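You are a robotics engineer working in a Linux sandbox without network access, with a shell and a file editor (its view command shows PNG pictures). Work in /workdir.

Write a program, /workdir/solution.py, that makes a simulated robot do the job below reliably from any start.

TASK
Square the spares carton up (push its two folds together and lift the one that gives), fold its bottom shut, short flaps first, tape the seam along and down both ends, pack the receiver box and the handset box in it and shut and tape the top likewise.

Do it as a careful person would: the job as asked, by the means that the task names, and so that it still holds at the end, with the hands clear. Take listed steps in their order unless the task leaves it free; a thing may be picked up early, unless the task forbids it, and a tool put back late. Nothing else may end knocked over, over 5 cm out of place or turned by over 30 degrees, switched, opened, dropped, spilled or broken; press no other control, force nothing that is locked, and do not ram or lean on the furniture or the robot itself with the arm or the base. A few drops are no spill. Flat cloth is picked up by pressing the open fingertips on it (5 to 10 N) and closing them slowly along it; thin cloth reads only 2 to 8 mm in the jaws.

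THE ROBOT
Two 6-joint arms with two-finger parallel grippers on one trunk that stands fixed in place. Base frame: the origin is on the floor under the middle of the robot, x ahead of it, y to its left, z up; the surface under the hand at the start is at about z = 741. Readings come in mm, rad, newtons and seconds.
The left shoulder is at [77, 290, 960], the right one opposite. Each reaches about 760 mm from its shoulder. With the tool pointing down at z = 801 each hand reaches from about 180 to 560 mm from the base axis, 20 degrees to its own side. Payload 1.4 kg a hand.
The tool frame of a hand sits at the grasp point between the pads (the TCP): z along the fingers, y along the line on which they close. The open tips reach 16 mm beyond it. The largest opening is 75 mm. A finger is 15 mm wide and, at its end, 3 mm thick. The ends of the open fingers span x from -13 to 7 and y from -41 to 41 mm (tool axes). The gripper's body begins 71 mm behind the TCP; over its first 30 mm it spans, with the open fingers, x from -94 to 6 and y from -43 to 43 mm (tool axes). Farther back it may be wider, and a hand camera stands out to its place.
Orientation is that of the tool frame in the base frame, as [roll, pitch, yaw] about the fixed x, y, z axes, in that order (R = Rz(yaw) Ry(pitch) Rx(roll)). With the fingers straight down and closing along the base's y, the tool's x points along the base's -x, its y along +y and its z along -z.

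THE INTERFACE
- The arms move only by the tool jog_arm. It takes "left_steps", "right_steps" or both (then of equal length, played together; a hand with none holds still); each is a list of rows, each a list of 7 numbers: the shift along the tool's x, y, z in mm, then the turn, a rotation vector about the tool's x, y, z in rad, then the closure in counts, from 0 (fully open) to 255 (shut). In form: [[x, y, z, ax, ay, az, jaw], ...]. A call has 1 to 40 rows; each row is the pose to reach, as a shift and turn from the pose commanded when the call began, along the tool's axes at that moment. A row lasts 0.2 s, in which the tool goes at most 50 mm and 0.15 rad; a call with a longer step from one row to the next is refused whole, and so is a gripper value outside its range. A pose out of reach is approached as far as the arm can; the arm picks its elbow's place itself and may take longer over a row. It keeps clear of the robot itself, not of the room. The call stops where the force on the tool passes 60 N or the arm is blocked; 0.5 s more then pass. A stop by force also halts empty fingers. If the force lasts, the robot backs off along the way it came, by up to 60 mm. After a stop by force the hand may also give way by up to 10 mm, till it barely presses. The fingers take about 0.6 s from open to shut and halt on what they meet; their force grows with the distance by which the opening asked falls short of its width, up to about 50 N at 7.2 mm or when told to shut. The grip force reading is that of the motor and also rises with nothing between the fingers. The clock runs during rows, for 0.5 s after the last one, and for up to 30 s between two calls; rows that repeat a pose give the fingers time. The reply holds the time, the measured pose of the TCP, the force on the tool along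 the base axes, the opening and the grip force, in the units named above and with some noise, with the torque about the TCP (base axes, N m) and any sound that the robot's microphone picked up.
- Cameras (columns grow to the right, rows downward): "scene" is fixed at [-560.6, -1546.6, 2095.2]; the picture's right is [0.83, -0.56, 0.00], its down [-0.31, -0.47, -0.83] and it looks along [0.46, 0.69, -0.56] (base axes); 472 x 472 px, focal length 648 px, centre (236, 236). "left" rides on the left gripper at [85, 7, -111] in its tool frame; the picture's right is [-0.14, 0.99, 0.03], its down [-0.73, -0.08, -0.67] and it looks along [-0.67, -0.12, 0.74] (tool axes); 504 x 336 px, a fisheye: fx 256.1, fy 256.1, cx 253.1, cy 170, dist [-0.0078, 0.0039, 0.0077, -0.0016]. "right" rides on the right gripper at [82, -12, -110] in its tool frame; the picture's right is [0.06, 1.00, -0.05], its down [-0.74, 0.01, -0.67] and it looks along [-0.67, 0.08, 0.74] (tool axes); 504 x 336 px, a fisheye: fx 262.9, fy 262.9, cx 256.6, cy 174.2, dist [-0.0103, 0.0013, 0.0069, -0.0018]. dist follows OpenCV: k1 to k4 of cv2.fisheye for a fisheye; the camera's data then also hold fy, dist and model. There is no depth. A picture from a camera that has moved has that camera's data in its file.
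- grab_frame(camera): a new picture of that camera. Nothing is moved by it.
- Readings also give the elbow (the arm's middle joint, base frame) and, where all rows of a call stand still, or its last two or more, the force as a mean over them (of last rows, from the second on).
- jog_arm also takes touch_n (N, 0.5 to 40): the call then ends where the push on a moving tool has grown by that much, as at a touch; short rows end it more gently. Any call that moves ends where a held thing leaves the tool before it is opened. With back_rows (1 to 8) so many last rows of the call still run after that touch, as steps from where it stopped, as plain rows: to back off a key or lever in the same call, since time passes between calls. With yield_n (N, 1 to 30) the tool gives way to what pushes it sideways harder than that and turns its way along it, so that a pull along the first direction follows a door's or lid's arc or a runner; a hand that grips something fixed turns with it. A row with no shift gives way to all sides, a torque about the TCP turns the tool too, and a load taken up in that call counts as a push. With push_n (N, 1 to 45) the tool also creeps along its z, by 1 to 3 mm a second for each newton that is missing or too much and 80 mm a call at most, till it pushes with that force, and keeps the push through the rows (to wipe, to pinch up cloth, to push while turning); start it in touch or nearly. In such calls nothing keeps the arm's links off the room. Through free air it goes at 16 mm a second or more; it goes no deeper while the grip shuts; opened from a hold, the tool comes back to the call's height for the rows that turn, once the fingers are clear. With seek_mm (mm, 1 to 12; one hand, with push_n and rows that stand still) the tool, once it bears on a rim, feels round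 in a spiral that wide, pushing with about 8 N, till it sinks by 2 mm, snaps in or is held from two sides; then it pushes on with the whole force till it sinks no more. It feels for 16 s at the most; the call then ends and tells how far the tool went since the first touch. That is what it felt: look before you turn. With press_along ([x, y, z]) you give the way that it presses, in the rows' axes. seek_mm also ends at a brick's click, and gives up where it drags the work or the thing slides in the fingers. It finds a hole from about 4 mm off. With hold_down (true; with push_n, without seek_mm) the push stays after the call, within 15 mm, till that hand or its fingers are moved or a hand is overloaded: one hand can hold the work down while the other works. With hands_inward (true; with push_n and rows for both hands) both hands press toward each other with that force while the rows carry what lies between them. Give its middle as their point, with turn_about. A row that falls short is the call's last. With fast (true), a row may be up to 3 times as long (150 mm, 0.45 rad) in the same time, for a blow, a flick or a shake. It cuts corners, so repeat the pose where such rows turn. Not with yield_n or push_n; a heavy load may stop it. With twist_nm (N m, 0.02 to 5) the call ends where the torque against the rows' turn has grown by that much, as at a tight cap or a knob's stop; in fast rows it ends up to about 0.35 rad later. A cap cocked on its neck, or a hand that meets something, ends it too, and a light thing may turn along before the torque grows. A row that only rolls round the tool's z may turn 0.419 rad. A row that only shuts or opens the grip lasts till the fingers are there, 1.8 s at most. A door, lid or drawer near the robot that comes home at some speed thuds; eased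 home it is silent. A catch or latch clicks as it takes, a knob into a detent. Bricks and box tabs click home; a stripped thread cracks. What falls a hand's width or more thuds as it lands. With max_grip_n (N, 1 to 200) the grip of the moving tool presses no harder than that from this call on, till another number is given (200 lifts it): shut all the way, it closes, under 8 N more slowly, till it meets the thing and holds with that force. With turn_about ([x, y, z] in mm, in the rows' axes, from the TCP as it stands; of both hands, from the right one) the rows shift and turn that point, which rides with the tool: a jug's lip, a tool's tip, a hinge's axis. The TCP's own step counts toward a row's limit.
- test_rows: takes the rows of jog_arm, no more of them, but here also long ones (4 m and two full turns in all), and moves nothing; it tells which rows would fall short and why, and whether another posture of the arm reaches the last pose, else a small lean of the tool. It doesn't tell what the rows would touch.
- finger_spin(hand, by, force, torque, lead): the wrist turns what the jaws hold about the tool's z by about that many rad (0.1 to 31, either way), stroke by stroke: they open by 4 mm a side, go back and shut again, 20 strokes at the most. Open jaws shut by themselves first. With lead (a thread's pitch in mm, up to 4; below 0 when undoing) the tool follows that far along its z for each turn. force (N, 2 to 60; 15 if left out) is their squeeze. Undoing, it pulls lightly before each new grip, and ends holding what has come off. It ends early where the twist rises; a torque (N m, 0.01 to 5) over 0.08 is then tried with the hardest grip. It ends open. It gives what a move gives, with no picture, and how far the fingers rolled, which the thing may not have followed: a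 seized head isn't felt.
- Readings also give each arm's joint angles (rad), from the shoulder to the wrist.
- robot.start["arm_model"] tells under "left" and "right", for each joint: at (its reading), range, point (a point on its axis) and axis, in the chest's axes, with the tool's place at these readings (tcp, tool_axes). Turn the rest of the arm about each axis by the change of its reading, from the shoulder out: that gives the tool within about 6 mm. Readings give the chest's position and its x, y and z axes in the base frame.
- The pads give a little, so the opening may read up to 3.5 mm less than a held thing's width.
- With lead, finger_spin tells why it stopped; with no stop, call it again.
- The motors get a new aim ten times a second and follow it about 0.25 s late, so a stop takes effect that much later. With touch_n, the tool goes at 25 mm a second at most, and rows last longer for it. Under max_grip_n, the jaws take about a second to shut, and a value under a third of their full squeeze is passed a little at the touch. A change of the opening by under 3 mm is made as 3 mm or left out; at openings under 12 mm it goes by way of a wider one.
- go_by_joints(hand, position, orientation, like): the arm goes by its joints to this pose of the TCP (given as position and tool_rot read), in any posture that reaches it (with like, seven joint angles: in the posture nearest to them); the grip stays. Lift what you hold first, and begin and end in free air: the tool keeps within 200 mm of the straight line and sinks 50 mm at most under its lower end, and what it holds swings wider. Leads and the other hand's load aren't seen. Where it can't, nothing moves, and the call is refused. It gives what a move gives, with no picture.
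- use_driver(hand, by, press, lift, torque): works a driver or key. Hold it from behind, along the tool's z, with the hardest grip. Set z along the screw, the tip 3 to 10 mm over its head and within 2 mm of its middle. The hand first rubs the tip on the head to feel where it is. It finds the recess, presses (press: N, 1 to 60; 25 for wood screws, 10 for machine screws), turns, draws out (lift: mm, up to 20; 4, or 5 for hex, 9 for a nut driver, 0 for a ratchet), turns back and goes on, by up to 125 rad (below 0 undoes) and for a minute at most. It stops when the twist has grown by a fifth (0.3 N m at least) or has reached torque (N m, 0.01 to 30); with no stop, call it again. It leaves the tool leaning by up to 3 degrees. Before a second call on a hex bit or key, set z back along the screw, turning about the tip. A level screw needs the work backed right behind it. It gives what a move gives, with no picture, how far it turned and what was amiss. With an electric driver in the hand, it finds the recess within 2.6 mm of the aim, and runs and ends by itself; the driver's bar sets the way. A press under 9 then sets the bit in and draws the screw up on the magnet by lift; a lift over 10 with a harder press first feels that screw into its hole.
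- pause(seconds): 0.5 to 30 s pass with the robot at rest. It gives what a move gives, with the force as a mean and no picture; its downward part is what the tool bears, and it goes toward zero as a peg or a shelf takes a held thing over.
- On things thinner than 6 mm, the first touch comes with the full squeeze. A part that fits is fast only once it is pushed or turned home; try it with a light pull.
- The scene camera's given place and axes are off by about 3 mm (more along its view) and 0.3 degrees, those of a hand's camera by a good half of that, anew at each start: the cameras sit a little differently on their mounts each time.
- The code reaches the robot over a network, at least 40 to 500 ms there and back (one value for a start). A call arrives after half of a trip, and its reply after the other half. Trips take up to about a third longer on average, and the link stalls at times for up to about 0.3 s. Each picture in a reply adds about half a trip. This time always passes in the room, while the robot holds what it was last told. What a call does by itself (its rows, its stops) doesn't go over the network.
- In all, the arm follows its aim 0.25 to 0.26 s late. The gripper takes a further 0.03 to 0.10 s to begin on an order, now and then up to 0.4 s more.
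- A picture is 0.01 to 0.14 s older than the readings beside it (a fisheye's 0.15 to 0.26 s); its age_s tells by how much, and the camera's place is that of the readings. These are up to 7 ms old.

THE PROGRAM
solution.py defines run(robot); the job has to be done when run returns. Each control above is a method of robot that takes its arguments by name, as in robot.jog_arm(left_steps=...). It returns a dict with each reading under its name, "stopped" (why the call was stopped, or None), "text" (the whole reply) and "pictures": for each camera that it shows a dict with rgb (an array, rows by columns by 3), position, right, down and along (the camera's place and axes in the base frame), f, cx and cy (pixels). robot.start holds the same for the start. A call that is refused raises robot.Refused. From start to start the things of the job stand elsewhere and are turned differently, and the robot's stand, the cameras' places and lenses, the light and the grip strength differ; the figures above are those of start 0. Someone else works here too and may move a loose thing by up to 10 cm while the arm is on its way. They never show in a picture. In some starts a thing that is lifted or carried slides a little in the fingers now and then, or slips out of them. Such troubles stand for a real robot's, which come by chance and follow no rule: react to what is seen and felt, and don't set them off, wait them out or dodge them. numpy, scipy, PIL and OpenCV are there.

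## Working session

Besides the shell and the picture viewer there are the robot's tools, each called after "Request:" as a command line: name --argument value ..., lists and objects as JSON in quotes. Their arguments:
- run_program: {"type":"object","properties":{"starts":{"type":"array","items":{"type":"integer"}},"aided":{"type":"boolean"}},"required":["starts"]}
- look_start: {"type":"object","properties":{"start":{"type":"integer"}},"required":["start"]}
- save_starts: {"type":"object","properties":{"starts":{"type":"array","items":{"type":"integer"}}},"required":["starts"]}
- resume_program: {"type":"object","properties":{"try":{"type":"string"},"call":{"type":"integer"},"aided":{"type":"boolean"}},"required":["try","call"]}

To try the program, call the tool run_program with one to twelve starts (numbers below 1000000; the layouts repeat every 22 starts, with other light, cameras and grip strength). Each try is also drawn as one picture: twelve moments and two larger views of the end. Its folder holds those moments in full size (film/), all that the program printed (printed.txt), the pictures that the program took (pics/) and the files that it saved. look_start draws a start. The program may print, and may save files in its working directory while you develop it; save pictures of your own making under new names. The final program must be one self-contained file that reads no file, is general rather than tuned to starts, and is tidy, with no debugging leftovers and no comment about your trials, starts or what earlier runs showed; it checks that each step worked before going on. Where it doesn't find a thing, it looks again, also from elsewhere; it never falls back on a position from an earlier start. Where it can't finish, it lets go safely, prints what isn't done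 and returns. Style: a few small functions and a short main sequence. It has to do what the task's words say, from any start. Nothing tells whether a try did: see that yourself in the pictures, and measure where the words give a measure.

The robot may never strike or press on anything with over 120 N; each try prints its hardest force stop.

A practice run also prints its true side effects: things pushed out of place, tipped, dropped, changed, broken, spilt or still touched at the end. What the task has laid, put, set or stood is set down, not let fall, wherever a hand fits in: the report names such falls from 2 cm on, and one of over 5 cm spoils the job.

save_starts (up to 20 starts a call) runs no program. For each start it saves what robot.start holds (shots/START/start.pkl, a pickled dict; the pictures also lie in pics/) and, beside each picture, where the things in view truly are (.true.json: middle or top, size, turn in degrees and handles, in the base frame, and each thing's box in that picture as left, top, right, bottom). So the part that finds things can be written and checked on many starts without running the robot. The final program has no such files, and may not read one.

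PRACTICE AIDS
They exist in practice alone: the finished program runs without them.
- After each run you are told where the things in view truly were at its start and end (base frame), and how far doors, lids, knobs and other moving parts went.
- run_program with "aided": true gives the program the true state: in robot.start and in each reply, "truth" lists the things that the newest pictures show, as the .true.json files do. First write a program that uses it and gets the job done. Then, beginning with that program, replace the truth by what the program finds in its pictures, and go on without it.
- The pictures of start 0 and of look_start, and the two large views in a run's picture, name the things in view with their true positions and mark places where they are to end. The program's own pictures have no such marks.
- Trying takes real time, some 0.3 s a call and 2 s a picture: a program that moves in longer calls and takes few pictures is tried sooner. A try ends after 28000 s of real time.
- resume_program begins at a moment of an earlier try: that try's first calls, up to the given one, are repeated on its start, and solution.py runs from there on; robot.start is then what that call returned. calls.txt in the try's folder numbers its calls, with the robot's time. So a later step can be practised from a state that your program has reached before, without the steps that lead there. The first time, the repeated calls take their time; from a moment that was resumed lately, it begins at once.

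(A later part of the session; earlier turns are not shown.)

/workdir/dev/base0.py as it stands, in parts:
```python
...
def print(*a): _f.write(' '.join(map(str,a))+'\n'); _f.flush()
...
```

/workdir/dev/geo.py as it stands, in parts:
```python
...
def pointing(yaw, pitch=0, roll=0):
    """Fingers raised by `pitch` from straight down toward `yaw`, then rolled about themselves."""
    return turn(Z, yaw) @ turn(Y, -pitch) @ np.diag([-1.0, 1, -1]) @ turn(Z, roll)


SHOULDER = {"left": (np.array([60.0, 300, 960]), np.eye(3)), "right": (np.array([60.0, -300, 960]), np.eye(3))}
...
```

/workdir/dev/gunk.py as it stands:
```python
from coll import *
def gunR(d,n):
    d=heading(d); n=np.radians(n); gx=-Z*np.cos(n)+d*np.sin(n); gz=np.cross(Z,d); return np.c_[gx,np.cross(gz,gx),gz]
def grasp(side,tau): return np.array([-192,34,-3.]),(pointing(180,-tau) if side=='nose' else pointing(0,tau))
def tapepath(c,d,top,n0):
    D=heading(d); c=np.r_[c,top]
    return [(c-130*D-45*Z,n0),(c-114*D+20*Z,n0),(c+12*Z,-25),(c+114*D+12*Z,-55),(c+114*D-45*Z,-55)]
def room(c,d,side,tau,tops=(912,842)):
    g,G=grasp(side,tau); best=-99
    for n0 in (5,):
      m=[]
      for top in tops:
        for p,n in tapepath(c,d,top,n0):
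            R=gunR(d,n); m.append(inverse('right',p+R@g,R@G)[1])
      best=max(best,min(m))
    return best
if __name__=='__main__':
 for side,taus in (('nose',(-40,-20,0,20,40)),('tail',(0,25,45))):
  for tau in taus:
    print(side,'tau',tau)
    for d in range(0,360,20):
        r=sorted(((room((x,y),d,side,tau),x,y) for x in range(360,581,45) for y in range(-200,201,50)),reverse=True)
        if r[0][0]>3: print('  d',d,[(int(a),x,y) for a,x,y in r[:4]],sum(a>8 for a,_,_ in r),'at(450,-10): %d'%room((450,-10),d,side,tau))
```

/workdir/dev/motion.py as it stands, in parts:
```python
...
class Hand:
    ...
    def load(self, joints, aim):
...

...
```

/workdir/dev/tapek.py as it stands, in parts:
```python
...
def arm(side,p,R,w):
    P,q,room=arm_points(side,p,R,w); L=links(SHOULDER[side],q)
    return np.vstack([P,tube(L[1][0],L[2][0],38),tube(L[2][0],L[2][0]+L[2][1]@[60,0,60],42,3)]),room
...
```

```bash
cd /workdir/dev; cat > t3.py <<'EOF'
from tapek import *
import re
for pitch,off in((74,8),(65,8),(65,20),(58,10)):
  for roll in(0,-45,-60,-90,-120,-135,90):
    o=[]
    for z in(813,960):
        R=pointing(-90+off,pitch,roll); p=np.array([420,104,z])-R@[0,0,16]; A,room=arm('left',p,R,0); low=A[A[:,2]<790]
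        o+=[inverse(SHOULDER['left'],p,R)[0].round(),round(A[:,2].min()-z),*([low.min(0)[:2].round(),low.max(0)[:2].round()] if len(low) else [])]
    print(pitch,off,roll,*o)
import glob,pickle
G={}
for d in glob.glob('../runs/*'):
    try:
        for *_,r,p in pickle.load(open(d+'/rec.pkl','rb'))[:60]:
            for t in r.get('truth',[]):
                if 'gun' in t['name']: G.setdefault(int(d.split('start')[1])%22,t)
    except Exception as e: pass
for k in sorted(G): print(k,G[k]['centre'],G[k]['yaw'])
print(G[5])
EOF
python3 t3.py
```

```text
74 8 0 [ -6.  33.  40. -23. -69.  48.] -62 [369. 235.] [428. 279.] [ -6.  10.  30.  10. -69.  48.] -62
74 8 -45 [ -4.  39.  31. -17. -70.   7.] -52 [326. 224.] [370. 268.] [ -4.  17.  23.  14. -70.   7.] -52
74 8 -60 [ -4.  42.  29. -16. -70.  -7.] -35 [323. 225.] [341. 243.] [ -4.  20.  22.  14. -70.  -7.] -35
74 8 -90 [ -2.  46.  27. -15. -71. -34.] -17 [ -2.  23.  22.  13. -71. -34.] -17
74 8 -120 [ -2.  50.  27. -17. -71. -62.] -57 [419. 195.] [476. 247.] [ -2.  25.  25.  10. -71. -62.] -57
74 8 -135 [ -2.  51.  29. -19. -71. -76.] -69 [403. 184.] [486. 247.] [ -2.  25.  27.   8. -71. -76.] -69
74 8 90 [ -6.  39.  51. -39. -69. 139.] -17 [ -6.   6.  46.  -1. -69. 139.] -17
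65 8 0 [ -9.  29.  36.  -7. -60.  55.] -37 [370. 242.] [427. 273.] [ -9.  10.  22.  26. -60.  55.] -37
65 8 -45 [ -6.  35.  28.  -1. -61.  14.] -26 [343. 237.] [358. 257.] [ -6.  17.  15.  29. -61.  14.] -26
65 8 -60 [ -6.  38.  26.  -0. -62.   0.] -11 [ -6.  19.  14.  30. -62.   0.] -13
65 8 -90 [ -4.  42.  24.   0. -62. -27.] -3 [ -4.  22.  15.  29. -62. -27.] -14
65 8 -120 [ -3.  45.  25.  -2. -63. -54.] -40 [443. 210.] [475. 253.] [ -3.  23.  18.  27. -63. -54.] -40
65 8 -135 [ -2.  45.  27.  -3. -63. -68.] -51 [423. 205.] [471. 255.] [ -2.  23.  21.  25. -63. -68.] -51
65 8 90 [ -7.  31.  49. -20. -61. 147.] -3 [ -7.   4.  39.  18. -61. 147.] -3
65 20 0 [-11.  26.  48. -31. -51.  36.] -37 [337. 229.] [397. 270.] [-11.   2.  35.   6. -51.  36.] -37
65 20 -45 [ -7.  31.  41. -27. -54.  -6.] -26 [313. 221.] [332. 238.] [ -7.   8.  30.   8. -54.  -6.] -26
65 20 -60 [ -6.  33.  40. -26. -54. -19.] -11 [ -6.  10.  29.   7. -54. -19.] -11
65 20 -90 [ -4.  37.  39. -28. -56. -47.] -3 [ -4.  13.  31.   5. -56. -47.] -8
65 20 -120 [ -3.  41.  40. -32. -56. -75.] -40 [419. 219.] [452. 258.] [ -3.  13.  35.   1. -56. -75.] -40
65 20 -135 [ -3.  42.  42. -34. -56. -90.] -51 [399. 209.] [448. 254.] [ -3.  13.  38.  -1. -56. -90.] -51
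65 20 90 [-12.  31.  60. -50. -50. 124.] -3 [-12.  -4.  51.  -5. -50. 124.] -3
58 10 0 [-11.  26.  35.  -1. -52.  54.] -16 [-11.   9.  19.  32. -52.  54.] -16
58 10 -45 [ -8.  32.  27.   4. -54.  13.] -6 [ -8.  16.  12.  35. -54.  13.] -11
58 10 -60 [ -7.  35.  26.   4. -54.  -1.] -5 [ -7.  18.  12.  35. -54.  -1.] -12
58 10 -90 [ -5.  38.  24.   4. -55. -28.] -3 [ -5.  20.  13.  34. -55. -28.] -13
58 10 -120 [ -4.  40.  26.   2. -55. -55.] -25 [458. 231.] [458. 231.] [ -4.  20.  17.  32. -55. -55.] -25
58 10 -135 [ -4.  41.  28.   0. -56. -69.] -36 [434. 219.] [451. 233.] [ -4.  20.  20.  30. -56. -69.] -36
58 10 90 [-10.  27.  49. -14. -53. 145.] -3 [-10.   2.  36.  24. -53. 145.] -3
0 [470.0, -513.0, 770.0] 56.0
2 [491.0, -517.0, 764.0] 31.0
3 [596.0, -668.0, 773.0] -15.0
5 [642.0, -653.0, 767.0] -19.0
9 [591.0, -473.0, 771.0] -16.0
13 [443.0, -619.0, 773.0] 30.0
18 [559.0, -539.0, 764.0] 61.0
19 [503.0, -358.0, 770.0] 2.0
{'name': 'blue tape gun', 'centre': [642.0, -653.0, 767.0], 'size': [307.0, 125.0, 58.0], 'yaw': -19.0, 'tilt': 0, 'foot_top_z': [738.0, 796.0], 'handles': [[548.0, -638.0, 767.0]]}
```

```bash
cd /workdir; ls dev; ls runs | tail -10; wc -l dev/geo.py dev/motion.py dev/see.py dev/find.py
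```

```text
PARTS
ba.py
ba2.py
ba3.py
ba4.py
ba5.py
ba6.py
ba7.py
ba8.py
ba9.py
base0.py
build.py
cam.py
camerr.py
coll.py
dev.py
dry.py
find.py
genposes.py
geo.py
go.sh
gun0.py
gunk.py
kin.py
last.sh
layouts.py
lib.py
log.txt
m.py
m_cal.py
m_long.py
m_square.py
m_tumble.py
motion.py
motion_old.py
plot.py
see.py
sheet.py
t1.py
t2.py
t3.py
tapek.py
x1.py
zoom.py
054_start5
054_start9
055_start0
055_start13
056_start13
056_start19
056_start2
056_start5
057_start13
058_start13
   99 dev/geo.py
  173 dev/motion.py
  149 dev/see.py
  109 dev/find.py
  530 total
```

```bash
cd /workdir; cat dev/geo.py dev/motion.py
```

```text
import itertools

import cv2
import numpy as np
from scipy.optimize import differential_evolution
from scipy.sparse import coo_matrix
from scipy.sparse.csgraph import connected_components
from scipy.spatial.transform import Rotation

X, Y, Z = np.eye(3)


def unit(v):
    return np.asarray(v, float) / np.linalg.norm(v, axis=-1, keepdims=True)


def heading(deg):
    return np.array([np.cos(np.radians(deg)), np.sin(np.radians(deg)), 0.0])


def bearing(v):
    return np.degrees(np.arctan2(v[1], v[0]))


def wrap(deg, period=360):
    return (deg + period / 2) % period - period / 2


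def spin(vector):
    """Rotation matrix of a rotation vector (rad)."""
    angle = np.linalg.norm(vector)
    x, y, z = np.asarray(vector) / max(angle, 1e-12)
    k = np.array([[0, -z, y], [z, 0, -x], [-y, x, 0]])
    return np.eye(3) + np.sin(angle) * k + (1 - np.cos(angle)) * k @ k


def turn(axis, deg):
    return spin(np.radians(deg) * np.asarray(axis))


def rotvec(matrix):
    return Rotation.from_matrix(matrix).as_rotvec()


def tool_axes(fingers, closing):
    """Tool orientation with z along `fingers` and y as near to `closing` as can be."""
    z = unit(fingers)
    x = unit(np.cross(closing, z))
    return np.c_[x, np.cross(z, x), z]


def pointing(yaw, pitch=0, roll=0):
    """Fingers raised by `pitch` from straight down toward `yaw`, then rolled about themselves."""
    return turn(Z, yaw) @ turn(Y, -pitch) @ np.diag([-1.0, 1, -1]) @ turn(Z, roll)


SHOULDER = {"left": (np.array([60.0, 300, 960]), np.eye(3)), "right": (np.array([60.0, -300, 960]), np.eye(3))}
UPPER_ARM, FOREARM, WRIST_LINK = np.array([0, 0, 264.0]), np.array([245.0, 0, 60]), 74.0
WRIST_IN_TOOL = np.array([-44.0, 0, -166.3])
TOOL_ON_FLANGE = np.array([[0, 0, 1.0], [0, 1, 0], [-1, 0, 0]])
JOINT_LIMITS = np.array([[-140, 140], [-88, 118], [-70, 85], [-88, 88], [-88, 88], [-118, 118]])
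JOINT_AXES = (Z, Y, Y, Y, Z, X)
JOINT_STIFFNESS = np.array([80e3, 80e3, 80e3, 10e3, 10e3, 10e3])
JOINT_LAG = np.array([0.22, 0.55, 0.5, 0.45, 0.4, 0.3])
JOINT_PLAY = np.array([0.19, 0.03, 0.01, 0.01, 0.04, 0.02])
JOINT_BENDING = 0.07
JOINT_SAG, HAND_MIDDLE = np.array([0, 1.5, 0.42, 0.45, 1.0, 0.35]), np.array([-30.0, 0, -100])


def links(shoulder, joints):
    """Origins and orientations of the six links at these joint angles (deg)."""
    offsets = (0 * X, 20 * X, UPPER_ARM, FOREARM, WRIST_LINK * X, 0 * X)
    (p, R), out = shoulder, []
    for offset, axis, angle in zip(offsets, JOINT_AXES, joints):
        p, R = p + R @ offset, R @ turn(axis, angle)
        out.append((p, R))
    return out


def forward(shoulder, joints):
    p, R = links(shoulder, joints)[-1]
    R = R @ TOOL_ON_FLANGE
    return p - R @ WRIST_IN_TOOL, R


def inverse(shoulder, p, R):
    """Joint angles (deg) for a tool pose, and by how much (mm) it is out of reach."""
    wrist = (p + R @ WRIST_IN_TOOL - shoulder[0]) @ shoulder[1]
    swing = bearing(wrist)
    M = turn(Z, -swing) @ shoulder[1].T @ R @ TOOL_ON_FLANGE.T
    pitch = np.arctan2(-M[2, 0], M[0, 0])
    yaw, roll = np.arcsin(np.clip(M[1, 0], -1, 1)), np.arctan2(-M[1, 2], M[1, 1])
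    out = np.hypot(*wrist[:2]) - 20 - WRIST_LINK * np.cos(pitch)
    up = wrist[2] + WRIST_LINK * np.sin(pitch)
    a, b, c = UPPER_ARM[2], np.linalg.norm(FOREARM), np.hypot(out, up)
    bend = np.arccos(np.clip((c * c - a * a - b * b) / (2 * a * b), -1, 1))
    lift = np.arctan2(out, up) - np.arctan2(b * np.sin(bend), a + b * np.cos(bend))
    elbow = bend - np.arctan2(FOREARM[0], FOREARM[2])
    return np.r_[swing, np.degrees([lift, elbow, pitch - lift - elbow, yaw, roll])], max(0, c - a - b)


class Trouble(Exception):
    """A step did not work."""


class Aim:
    """Where a hand is to be, how wide its jaws are, and with what force it pushes at a point of the tool."""

    def __init__(self, p, R, width, push=(0, 0, 0), at=(0, 0, 16)):
        self.p, self.R, self.width = np.array(p, float), R, width
        self.push, self.at = np.array(push, float), np.array(at, float)

    def but(self, **changes):
        return Aim(**{**vars(self), **changes})

    def shifted(self, by, **changes):
        return self.but(p=self.p + by, **changes)

    def toward(self, other, share):
        R = self.R @ spin(share * rotvec(self.R.T @ other.R))
        tip = self.p + self.R @ other.at
        return tip_at(tip + share * (other.tip - tip), R, self.width + share * (other.width - self.width),
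                      self.push + share * (other.push - self.push), other.at)

    @property
    def tip(self):
        return self.p + self.R @ self.at


def tip_at(point, R, width=0, push=(0, 0, 0), at=(0, 0, 16)):
    return Aim(point - R @ at, R, width, push, at)


def give(shoulder, joints, point, force):
    """How far (deg) the soft joints must be led ahead for the arm to exert this force at this point."""
    frames = links(shoulder, joints)
    axes = np.array([R @ axis for (_, R), axis in zip(frames, JOINT_AXES)])
    moments = np.cross(point - np.array([p for p, _ in frames]), force)
    return np.degrees((axes * moments).sum(1) / JOINT_STIFFNESS)


class Hand:
    """One arm. Aims are true poses: the errors of the joints' readings are allowed for here."""

    def __init__(self, rig, side):
        self.rig, self.side, self.sign = rig, side, 1 if side == "left" else -1
        self.shoulder = SHOULDER[side]
        self.zero, self.mount, self.trend = np.zeros(6), np.zeros(6), np.zeros(6)
        self.weight, self.weight_at = 0.0, np.zeros(3)
        self.commanded = self.reading()
        self.aim = Aim(*self.commanded, self.width())

    def reading(self):
        state = self.rig.state
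        R = Rotation.from_euler("xyz", state[self.side + "_tool_rot"]).as_matrix()
        return np.array(state[self.side + "_position"]), R

    def width(self):
        return self.rig.state[self.side + "_grip_width"]

    def joints(self, aim):
        return inverse(self.shoulder, aim.p, aim.R)[0]

    def room(self, aim):
        """The least room (deg) that the joints have to their limits at this aim."""
        joints, beyond = inverse(self.shoulder, aim.p, aim.R)
        return ((joints - self.zero - JOINT_LIMITS.T) * [[1], [-1]]).min() - beyond

    def load(self, joints, aim):
        return (give(self.shoulder, joints, aim.tip, aim.push)
                + give(self.shoulder, joints, aim.p + aim.R @ self.weight_at, self.weight * Z))

    def slack(self, joints, aim):
        """By how much (deg) bending and play keep the joints behind their motors."""
        sag = JOINT_SAG * give(self.shoulder, joints, aim.p + aim.R @ HAND_MIDDLE, Z)
        return sag + JOINT_BENDING * self.load(joints, aim) + JOINT_PLAY * self.trend

    def true_joints(self, p, R):
        """The joint angles that go with a reading of the tool's pose."""
        joints = inverse(SHOULDER[self.side], p, R)[0] + self.zero
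        return joints - self.slack(joints, self.aim.but(p=p, R=R))

    def joints_now(self):
        return self.true_joints(*self.reading())

    def now(self):
        p, R = forward(self.shoulder, self.joints_now())
        return self.aim.but(p=p, R=R)

    def felt(self):
        """The force that the hand exerts, from how far its joints lag behind their aim."""
        joints = self.joints(self.aim)
        per_newton = np.transpose([give(self.shoulder, joints, self.aim.tip, axis) for axis in (X, Y, Z)])
        return self.aim.push + np.linalg.lstsq(per_newton, joints - self.joints_now(), rcond=None)[0]

    def eased(self, aim, room=6):
        """The aim, leant about its tip by as little as gives the joints this much room."""
        for _ in range(30):
            if self.room(aim) >= room:
                break
            leans = [turn(unit(np.subtract(axis, 1)), 2) @ aim.R for axis in np.ndindex(3, 3, 3) if axis != (1, 1, 1)]
            aim = max((aim.but(p=aim.tip - R @ aim.at, R=R) for R in leans), key=self.room)
        return aim

    def command(self, aim):
        if self.room(aim) < 0:
            raise Trouble(f"the {self.side} hand cannot reach {aim.tip.round()} {self.joints(aim).round()}")
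        joints = self.joints(aim)
        load = self.load(joints, aim)
        joints = joints - self.zero + self.slack(joints, aim) + load + self.trend * (JOINT_LAG + 0.05 * abs(load))
        return forward(SHOULDER[self.side], np.clip(joints, JOINT_LIMITS[:, 0] + 1, JOINT_LIMITS[:, 1] - 1))

    def rows(self, aims):
        """The rows of one call that lead the hand through these aims."""
        (p0, R0), rows = self.commanded, []
        for aim in aims:
            self.trend = (self.trend + (5 * (self.joints(aim) - self.joints(self.aim))).clip(-1, 1)).clip(-1, 1)
            p, R = self.commanded = self.command(aim)
            self.aim = aim
            jaw = int(np.clip(round(255 * (1 - aim.width / 75)), 0, 255))
            rows.append([*(R0.T @ (p - p0)).tolist(), *rotvec(R0.T @ R).tolist(), jaw])
        return rows

    def anchor(self):
        """Command the pose that the hand has, so that the rows have a known origin."""
        self.aim = self.now().but(push=0 * Z)
        p, R = self.commanded = self.reading()
        self.rig.state = self.rig.robot.go_by_joints(
            hand=self.side, position=p.tolist(), orientation=Rotation.from_matrix(R).as_euler("xyz").tolist())


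class Rig:
    """Both arms, and the height of the table."""

    def __init__(self, robot):
        self.robot, self.state, self.table = robot, robot.start, None
        self.hands = self.left, self.right = Hand(self, "left"), Hand(self, "right")

    def play(self, tracks):
        """Send one row for each aim of the tracks, which are of equal length."""
        for first in range(0, len(next(iter(tracks.values()))), 40):
            rows = {hand.side + "_steps": hand.rows(aims[first:first + 40]) for hand, aims in tracks.items()}
            self.state = self.robot.jog_arm(**rows)
            if self.state["stopped"] or "short" in self.state["text"]:
                for hand in tracks:
                    hand.anchor()
                raise Trouble("a move was stopped")

    def move(self, paths, speed=100, rest=0):
        """Lead each hand through its aims (lists of equal length) in straight lines, at `speed` mm/s."""
        paths = {hand: [hand.aim] + (way if isinstance(way, list) else [way]) for hand, way in paths.items()}
        tracks = {hand: [] for hand in paths}
        for leg in range(1, len(next(iter(paths.values())))):
            count = 1
            for hand, way in paths.items():
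                (p0, R0), (p1, R1) = hand.command(way[leg - 1]), hand.command(way[leg])
                length = max(np.linalg.norm(p1 - p0), 280 * np.linalg.norm(rotvec(R0.T @ R1)))
                count = max(count, int(np.ceil(length / min(0.2 * speed, 32))))
            for hand, way in paths.items():
                tracks[hand] += [hand.eased(way[leg - 1].toward(way[leg], (i + 1) / count), 0) for i in range(count)]
        self.play({hand: track + track[-1:] * rest for hand, track in tracks.items()})

    def swing(self, aims, speed=160, rest=0):
        """Go to these aims through free air by turning each joint evenly."""
        paths = {hand: [] for hand in aims}
        for hand, aim in aims.items():
            start, end = hand.joints(hand.aim), hand.joints(aim)
            for share in (0.25, 0.5, 0.75):
                p, R = forward(hand.shoulder, start + share * (end - start))
                paths[hand].append(hand.aim.toward(aim, share).but(p=p, R=R))
            paths[hand].append(aim)
        self.move(paths, speed, rest)
```

```bash
cd /workdir; cat dev/see.py dev/find.py
```

```text
class View:
    """A picture of a hand's camera, and where it was taken from."""

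    def __init__(self, hand):
        picture = hand.rig.robot.grab_frame(camera=hand.side)["pictures"][hand.side]
        p, R = hand.reading()
        self.side, self.joints, self.rgb = hand.side, hand.joints_now() - hand.zero, picture["rgb"]
        self.place = R.T @ (picture["position"] - p)
        self.axes = R.T @ np.c_[picture["right"], picture["down"], picture["along"]]
        self.focal, self.centre = np.array([picture["f"], picture["fy"]]), np.array([picture["cx"], picture["cy"]]) - 0.5
        self.lens = np.r_[picture["dist"][::-1], 1]
        self.correct(hand)

    def correct(self, hand):
        p, R = forward(hand.shoulder, self.joints + hand.zero)
        self.p, self.R = p + R @ (self.place + hand.mount[:3]), R @ spin(np.radians(hand.mount[3:])) @ self.axes

    def pixels(self, points):
        d = (points - self.p) @ self.R
        across = np.linalg.norm(d[..., :2], axis=-1, keepdims=True) + 1e-9
        angle = np.arctan2(across, d[..., 2:])
        return self.centre + self.focal * d[..., :2] / across * angle * np.polyval(self.lens, np.minimum(angle, 1.4) ** 2)

    def rays(self, pixels):
        """Directions of these pixels in the camera's axes."""
        d = (pixels - self.centre) / self.focal
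        angle = radius = np.linalg.norm(d, axis=-1, keepdims=True) + 1e-9
        for _ in range(4):
            angle = radius / np.polyval(self.lens, angle ** 2)
        return np.concatenate([d / radius * np.sin(angle), np.cos(angle)], -1)

    def sample(self, image, points):
        """The values of an image of this view at a grid of points; 0 outside of it."""
        return cv2.remap(image.astype(np.float32), self.pixels(points).astype(np.float32), None, cv2.INTER_LINEAR)

    def on_fingers(self, pixels):
        """Which of these pixels show the camera's own shut hand."""
        rays = self.rays(pixels) @ self.axes.T
        _, y, z = np.moveaxis(self.place + rays * (15 - self.place[0]) / np.minimum(rays[..., :1], -1e-3), -1, 0)
        return (z < 10) & (abs(y) < np.where(z < -58, 54, 10 - 0.35 * z))


def refine(misfit, start, spread, scales):
    """Robust least squares: small values, of about `spread`, that make the misfits small on ever finer scales."""
    x, firmness = np.array(start, float), np.asarray(spread, float) ** -2
    for scale in scales:
        r = misfit(x)
        J = np.transpose([(misfit(x + 1e-3 * e) - r) / 1e-3 for e in np.eye(len(x))])
        w = (scale + r * r / scale) ** -2
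        x = x - np.linalg.solve(J.T * w @ J + np.diag(firmness), J.T @ (w * r) + firmness * x)
    return x


def features(view):
    grey = cv2.createCLAHE(2, (4, 4)).apply(cv2.cvtColor(view.rgb, cv2.COLOR_RGB2GRAY))
    points, looks = cv2.SIFT_create(1500, contrastThreshold=0.02).detectAndCompute(grey, None)
    if not points:
        return np.zeros((0, 3)), np.zeros((0, 128))
    pixels = np.array([point.pt for point in points]) - 0.25
    free = ~view.on_fingers(pixels)
    return view.rays(pixels)[free], np.sqrt(looks / looks.sum(1, keepdims=True))[free]


def shared_features(views):
    """All features (view number and ray), and the pairs of them that look alike."""
    rays, looks = zip(*map(features, views))
    first, pairs = np.cumsum([0, *map(len, rays)]), []
    for i, j in itertools.combinations(range(len(views)), 2):
        if min(len(rays[i]), len(rays[j])) > 2:
            unlike = 1 - looks[i] @ looks[j].T
            best, two = unlike.argmin(1), np.partition(unlike, 1, axis=1)
            clear = (two[:, 0] < 0.64 * two[:, 1]) & (unlike.argmin(0)[best] == np.arange(len(best)))
            pairs.append([first[i] + np.flatnonzero(clear), first[j] + best[clear]])
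    return np.repeat(np.arange(len(views)), np.diff(first)), np.vstack(rays), np.hstack(pairs)


def crossings(starts, rays, spot):
    """For each ray, the point where all rays to its spot meet best."""
    across = np.eye(3) - rays[:, :, None] * rays[:, None]
    A, b = np.zeros((spot.max() + 1, 3, 3)) + 1e-9 * np.eye(3), np.zeros((spot.max() + 1, 3, 1))
    np.add.at(A, spot, across)
    np.add.at(b, spot, across @ starts[..., None])
    return np.linalg.solve(A, b)[spot, :, 0]


def calibrate(rig, views):
    """Find the joints' zeros and the seats of shoulders and cameras with which the rays to shared spots meet."""
    seen_in, rays, pairs = shared_features(views)
    focal, spread = views[0].focal[0], np.repeat([3, 3, 2, 0.2, 3, 3, 2, 0.2, 3, 0.3], 3)[:-1]

    def cameras(x, which, shift=0):
        for hand, (zero, mount) in zip(rig.hands, x[:24].reshape(2, 2, 6)):
            hand.zero, hand.mount = zero, mount
            hand.shoulder = SHOULDER[hand.side][0] + hand.sign * x[24:27] + shift, turn([*x[27:], 0], hand.sign)
        for view in views:
            view.correct(getattr(rig, view.side))
        return np.array([view.p for view in views])[seen_in[which]], np.array([view.R for view in views])[seen_in[which]]

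    def pair_misfit(x):
        (p, q), R = cameras(x, pairs)
        a, b = np.einsum("knab,knb->kna", R, rays[pairs])
        a_side, b_side = np.cross(q - p, a), np.cross(q - p, b)
        return focal * (a_side * b).sum(1) / np.sqrt((a_side ** 2 + b_side ** 2).sum(1))

    def spot_misfit(x):
        p, R = cameras(x, used)
        to_spot = unit(crossings(p, np.einsum("nab,nb->na", R, rays[used]), spot[used]) - p)
        rig.dbg = crossings(p, np.einsum("nab,nb->na", R, rays[used]), spot[used])
        return focal * (np.einsum("nab,na->nb", R, to_spot) - rays[used]).ravel()

    x = refine(pair_misfit, 0 * spread, np.r_[spread[:24], spread[24:] / 100], np.repeat([20, 8, 3, 1.5], 3))
    pairs = pairs[:, abs(pair_misfit(x)) < 1.5]
    spot = connected_components(coo_matrix((pairs[0] >= 0, tuple(pairs)), (len(rays),) * 2), directed=False)[1]
    used = np.bincount(spot)[spot] > 2
    if used.sum() < 200:
        raise Trouble("the hands' pictures do not agree")
    x = refine(spot_misfit, x, spread / 3, [3, 2, 1, 1, 0.5, 0.5, 0.5])
    cameras(x, used)
    # A shift of both arms alike does not show in the pictures: choose it so that readings hold near the work.
    work = [(hand, np.array([430, 100 * hand.sign, 780])) for hand in rig.hands]
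    cameras(x, used, np.mean([p - forward(hand.shoulder, hand.true_joints(p, pointing(0)))[0] for hand, p in work], 0))


SURVEY = [(15, 0, 10, 75, 0, 0), (-15, 30, -50, 75, -35, 10), (-5, 30, -30, 75, -60, -75), (-40, -35, 25, 45, 10, -50),
          (-50, -15, 25, 75, 50, 35), (-50, -30, 15, 75, 30, 100), (-25, 15, -40, 75, -10, 100),
          (-20, 40, -50, 75, 15, 60), (40, -35, 15, 45, -40, 100), (35, -30, 60, 0, -70, 75), (35, 15, 55, -60, -45, 80),
          (-5, 22, 45, -57, -70, -90), (35, -15, 40, 65, -65, 5), (50, 0, 10, 75, 0, 0), (20, 15, -10, 75, 0, 0),
          (-25, 15, -10, 75, 0, 0)]


def posture(hand, joints):
    """The aim that these joint angles give the left hand, or its mirror image for the right."""
    return Aim(*forward(hand.shoulder, np.multiply(joints, [hand.sign, 1, 1, 1, hand.sign, hand.sign])), 0)


def survey(rig):
    """Look at the bench from many sides with both hands, and calibrate the arms by these pictures."""
    views = []
    for hand in rig.hands:
        hand.anchor()
    for joints in SURVEY:
        rig.swing({hand: posture(hand, joints) for hand in rig.hands}, rest=2)
        views += [View(hand) for hand in rig.hands]
    calibrate(rig, views)
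    for hand in rig.hands:
        hand.aim = hand.now()
    return views


CELL = 5
BENCH = np.dstack(np.meshgrid(np.arange(150.0, 900, CELL), np.arange(-950.0, 700, CELL), [0.0], indexing="ij"))


def tints(view):
    """How red, how blue and how bright each pixel is, on a log scale."""
    red, green, blue = np.log(cv2.GaussianBlur(view.rgb.astype(np.float32), (0, 0), 0.7) + 4).transpose(2, 0, 1)
    return np.dstack([red - green, blue - green, np.maximum(green, np.maximum(red, blue))])


def mosaic(views, image, height):
    """For each cell of the bench at this height: the median of what the views' images show there."""
    points, shown = BENCH + height * Z, []
    for view in views:
        free = ~view.on_fingers(np.dstack(np.indices(view.rgb.shape[:2])[::-1]))
        hidden = (view.sample(free, points) < 0.99) | (unit(points - view.p)[..., 2] > -0.4)
        values = np.atleast_3d(view.sample(image(view), points))
        shown.append(np.ma.array(values, mask=np.broadcast_to(hidden[..., None], values.shape)))
    return np.ma.median(np.ma.stack(shown), axis=0).filled(np.nan).squeeze()


class Colours:
    """Tells things by their tint against the table's. Each test gives an image from -1 (no) to 1 (yes)."""

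    def __init__(self, views, height):
        self.table, self.warmth = {}, {}
        for side in ("left", "right"):
            cells = mosaic([view for view in views if view.side == side], tints, height)
            cells = cells[(abs(BENCH[..., 0] - 500) < 140) & (abs(BENCH[..., 1] + 150) < 480) & np.isfinite(cells[..., 0])]
            warmth = cells[:, 0] - cells[:, 1]
            low, high = np.percentile(warmth, [30, 80])
            self.table[side] = np.median(cells[warmth < low + 0.15], 0)
            self.warmth[side] = np.median(warmth[warmth > low + 0.3]) - self.table[side] @ [1, -1, 0]

    def of(self, view):
        """Red and blue against the table's, warmth against the card's, and whether it is not the dark robot."""
        red, blue, bright = (tints(view) - self.table[view.side]).transpose(2, 0, 1)
        warm = (red - blue) / self.warmth[view.side]
        return red, blue, warm, (bright > -0.6) | (red < 0.05) | (warm > 0.7) | (warm < -0.4)

    def card(self, view):
        _, _, warm, lit = self.of(view)
        return lit * np.clip(4 * (warm - 0.5), -1, 1)

    def blue(self, view):
        red, blue, _, lit = self.of(view)
        return lit * np.clip(8 * (np.minimum(blue, blue - red) - 0.22), -1, 1)

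    def box(self, view):
        red, blue, warm, lit = self.of(view)
        return lit * np.clip(np.minimum(20 * (np.maximum(red, blue) - 0.1), 4 * (0.6 - warm)), -1, 1)

    def gun(self, view):
        return np.maximum(self.card(view), self.blue(view))

    def bare(self, view):
        red, blue, _, lit = self.of(view)
        return lit * np.clip(20 * (0.12 - np.maximum(abs(red), abs(blue))), -1, 1)


def block(xs, ys, zs):
    return np.array(list(itertools.product(xs, ys, zs)), float)


def disc(x, y, radius, zs):
    return np.array([[x, y, z] + radius * heading(a) for a in range(0, 360, 20) for z in zs])


def placed(solids, x, y, z, yaw):
    return [solid @ turn(Z, -yaw) + [x, y, z] for solid in solids]


def fit(views, colour, shape, guess, spread):
    """The values, within `spread` of `guess`, for which the convex solids of `shape` best cover this colour.

    Also gives how clearly (up to 1) the colour ends at their outline.
    """
    middle, half = np.vstack(shape(*guess)).mean(0), 320
    grid = np.dstack([*np.indices((2 * half, 2 * half))[::-1] - half, np.full((2 * half, 2 * half), half)])
    axes = [tool_axes(middle - view.p, view.R[:, 1]) for view in views]
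    images = [view.sample(colour(view), view.p + grid @ R.T) for view, R in zip(views, axes)]

    def covers(x):
        solids = shape(*x)
        for view, R, image in zip(views, axes, images):
            ahead = [(solid - view.p) @ R for solid in solids]
            corners = [np.int32(16 * half * (1 + d[:, :2] / np.maximum(d[:, 2:], 20))) for d in ahead]
            left, top, wide, high = np.array(cv2.boundingRect(np.vstack(corners))) // 16
            left, top = np.clip([left - 5, top - 5], 0, 2 * half - 1)
            part = image[top:top + high + 12, left:left + wide + 12]
            mask = np.zeros(part.shape, np.uint8)
            for points in corners:
                cv2.fillConvexPoly(mask, cv2.convexHull(points - np.int32([16 * left, 16 * top])), 1, shift=4)
            yield part, mask

    best = differential_evolution(lambda x: -sum((part * mask).sum() for part, mask in covers(x)),
                                  np.c_[np.subtract(guess, spread), np.add(guess, spread)], x0=guess,
                                  popsize=10, maxiter=80, tol=0, atol=2, polish=False, seed=0).x
    inside, outside = [], []
    for part, mask in covers(best):
        inside += list(part[mask > cv2.erode(mask, np.ones((9, 9)))])
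        outside += list(part[mask < cv2.dilate(mask, np.ones((9, 9)))])
    return best, (np.sum(inside) - np.sum(outside)) / (np.abs(inside + outside).sum() + 200)


GUN = [block((-153, -28), (-28, -6), (12, 46)), disc(36, 8.5, 54, (5, 53)), disc(142, -51, 11.5, (5, 53))]
FLAT_CARTON = [block((-100, 240), (-120.5, 120.5), (0, 10))]
```

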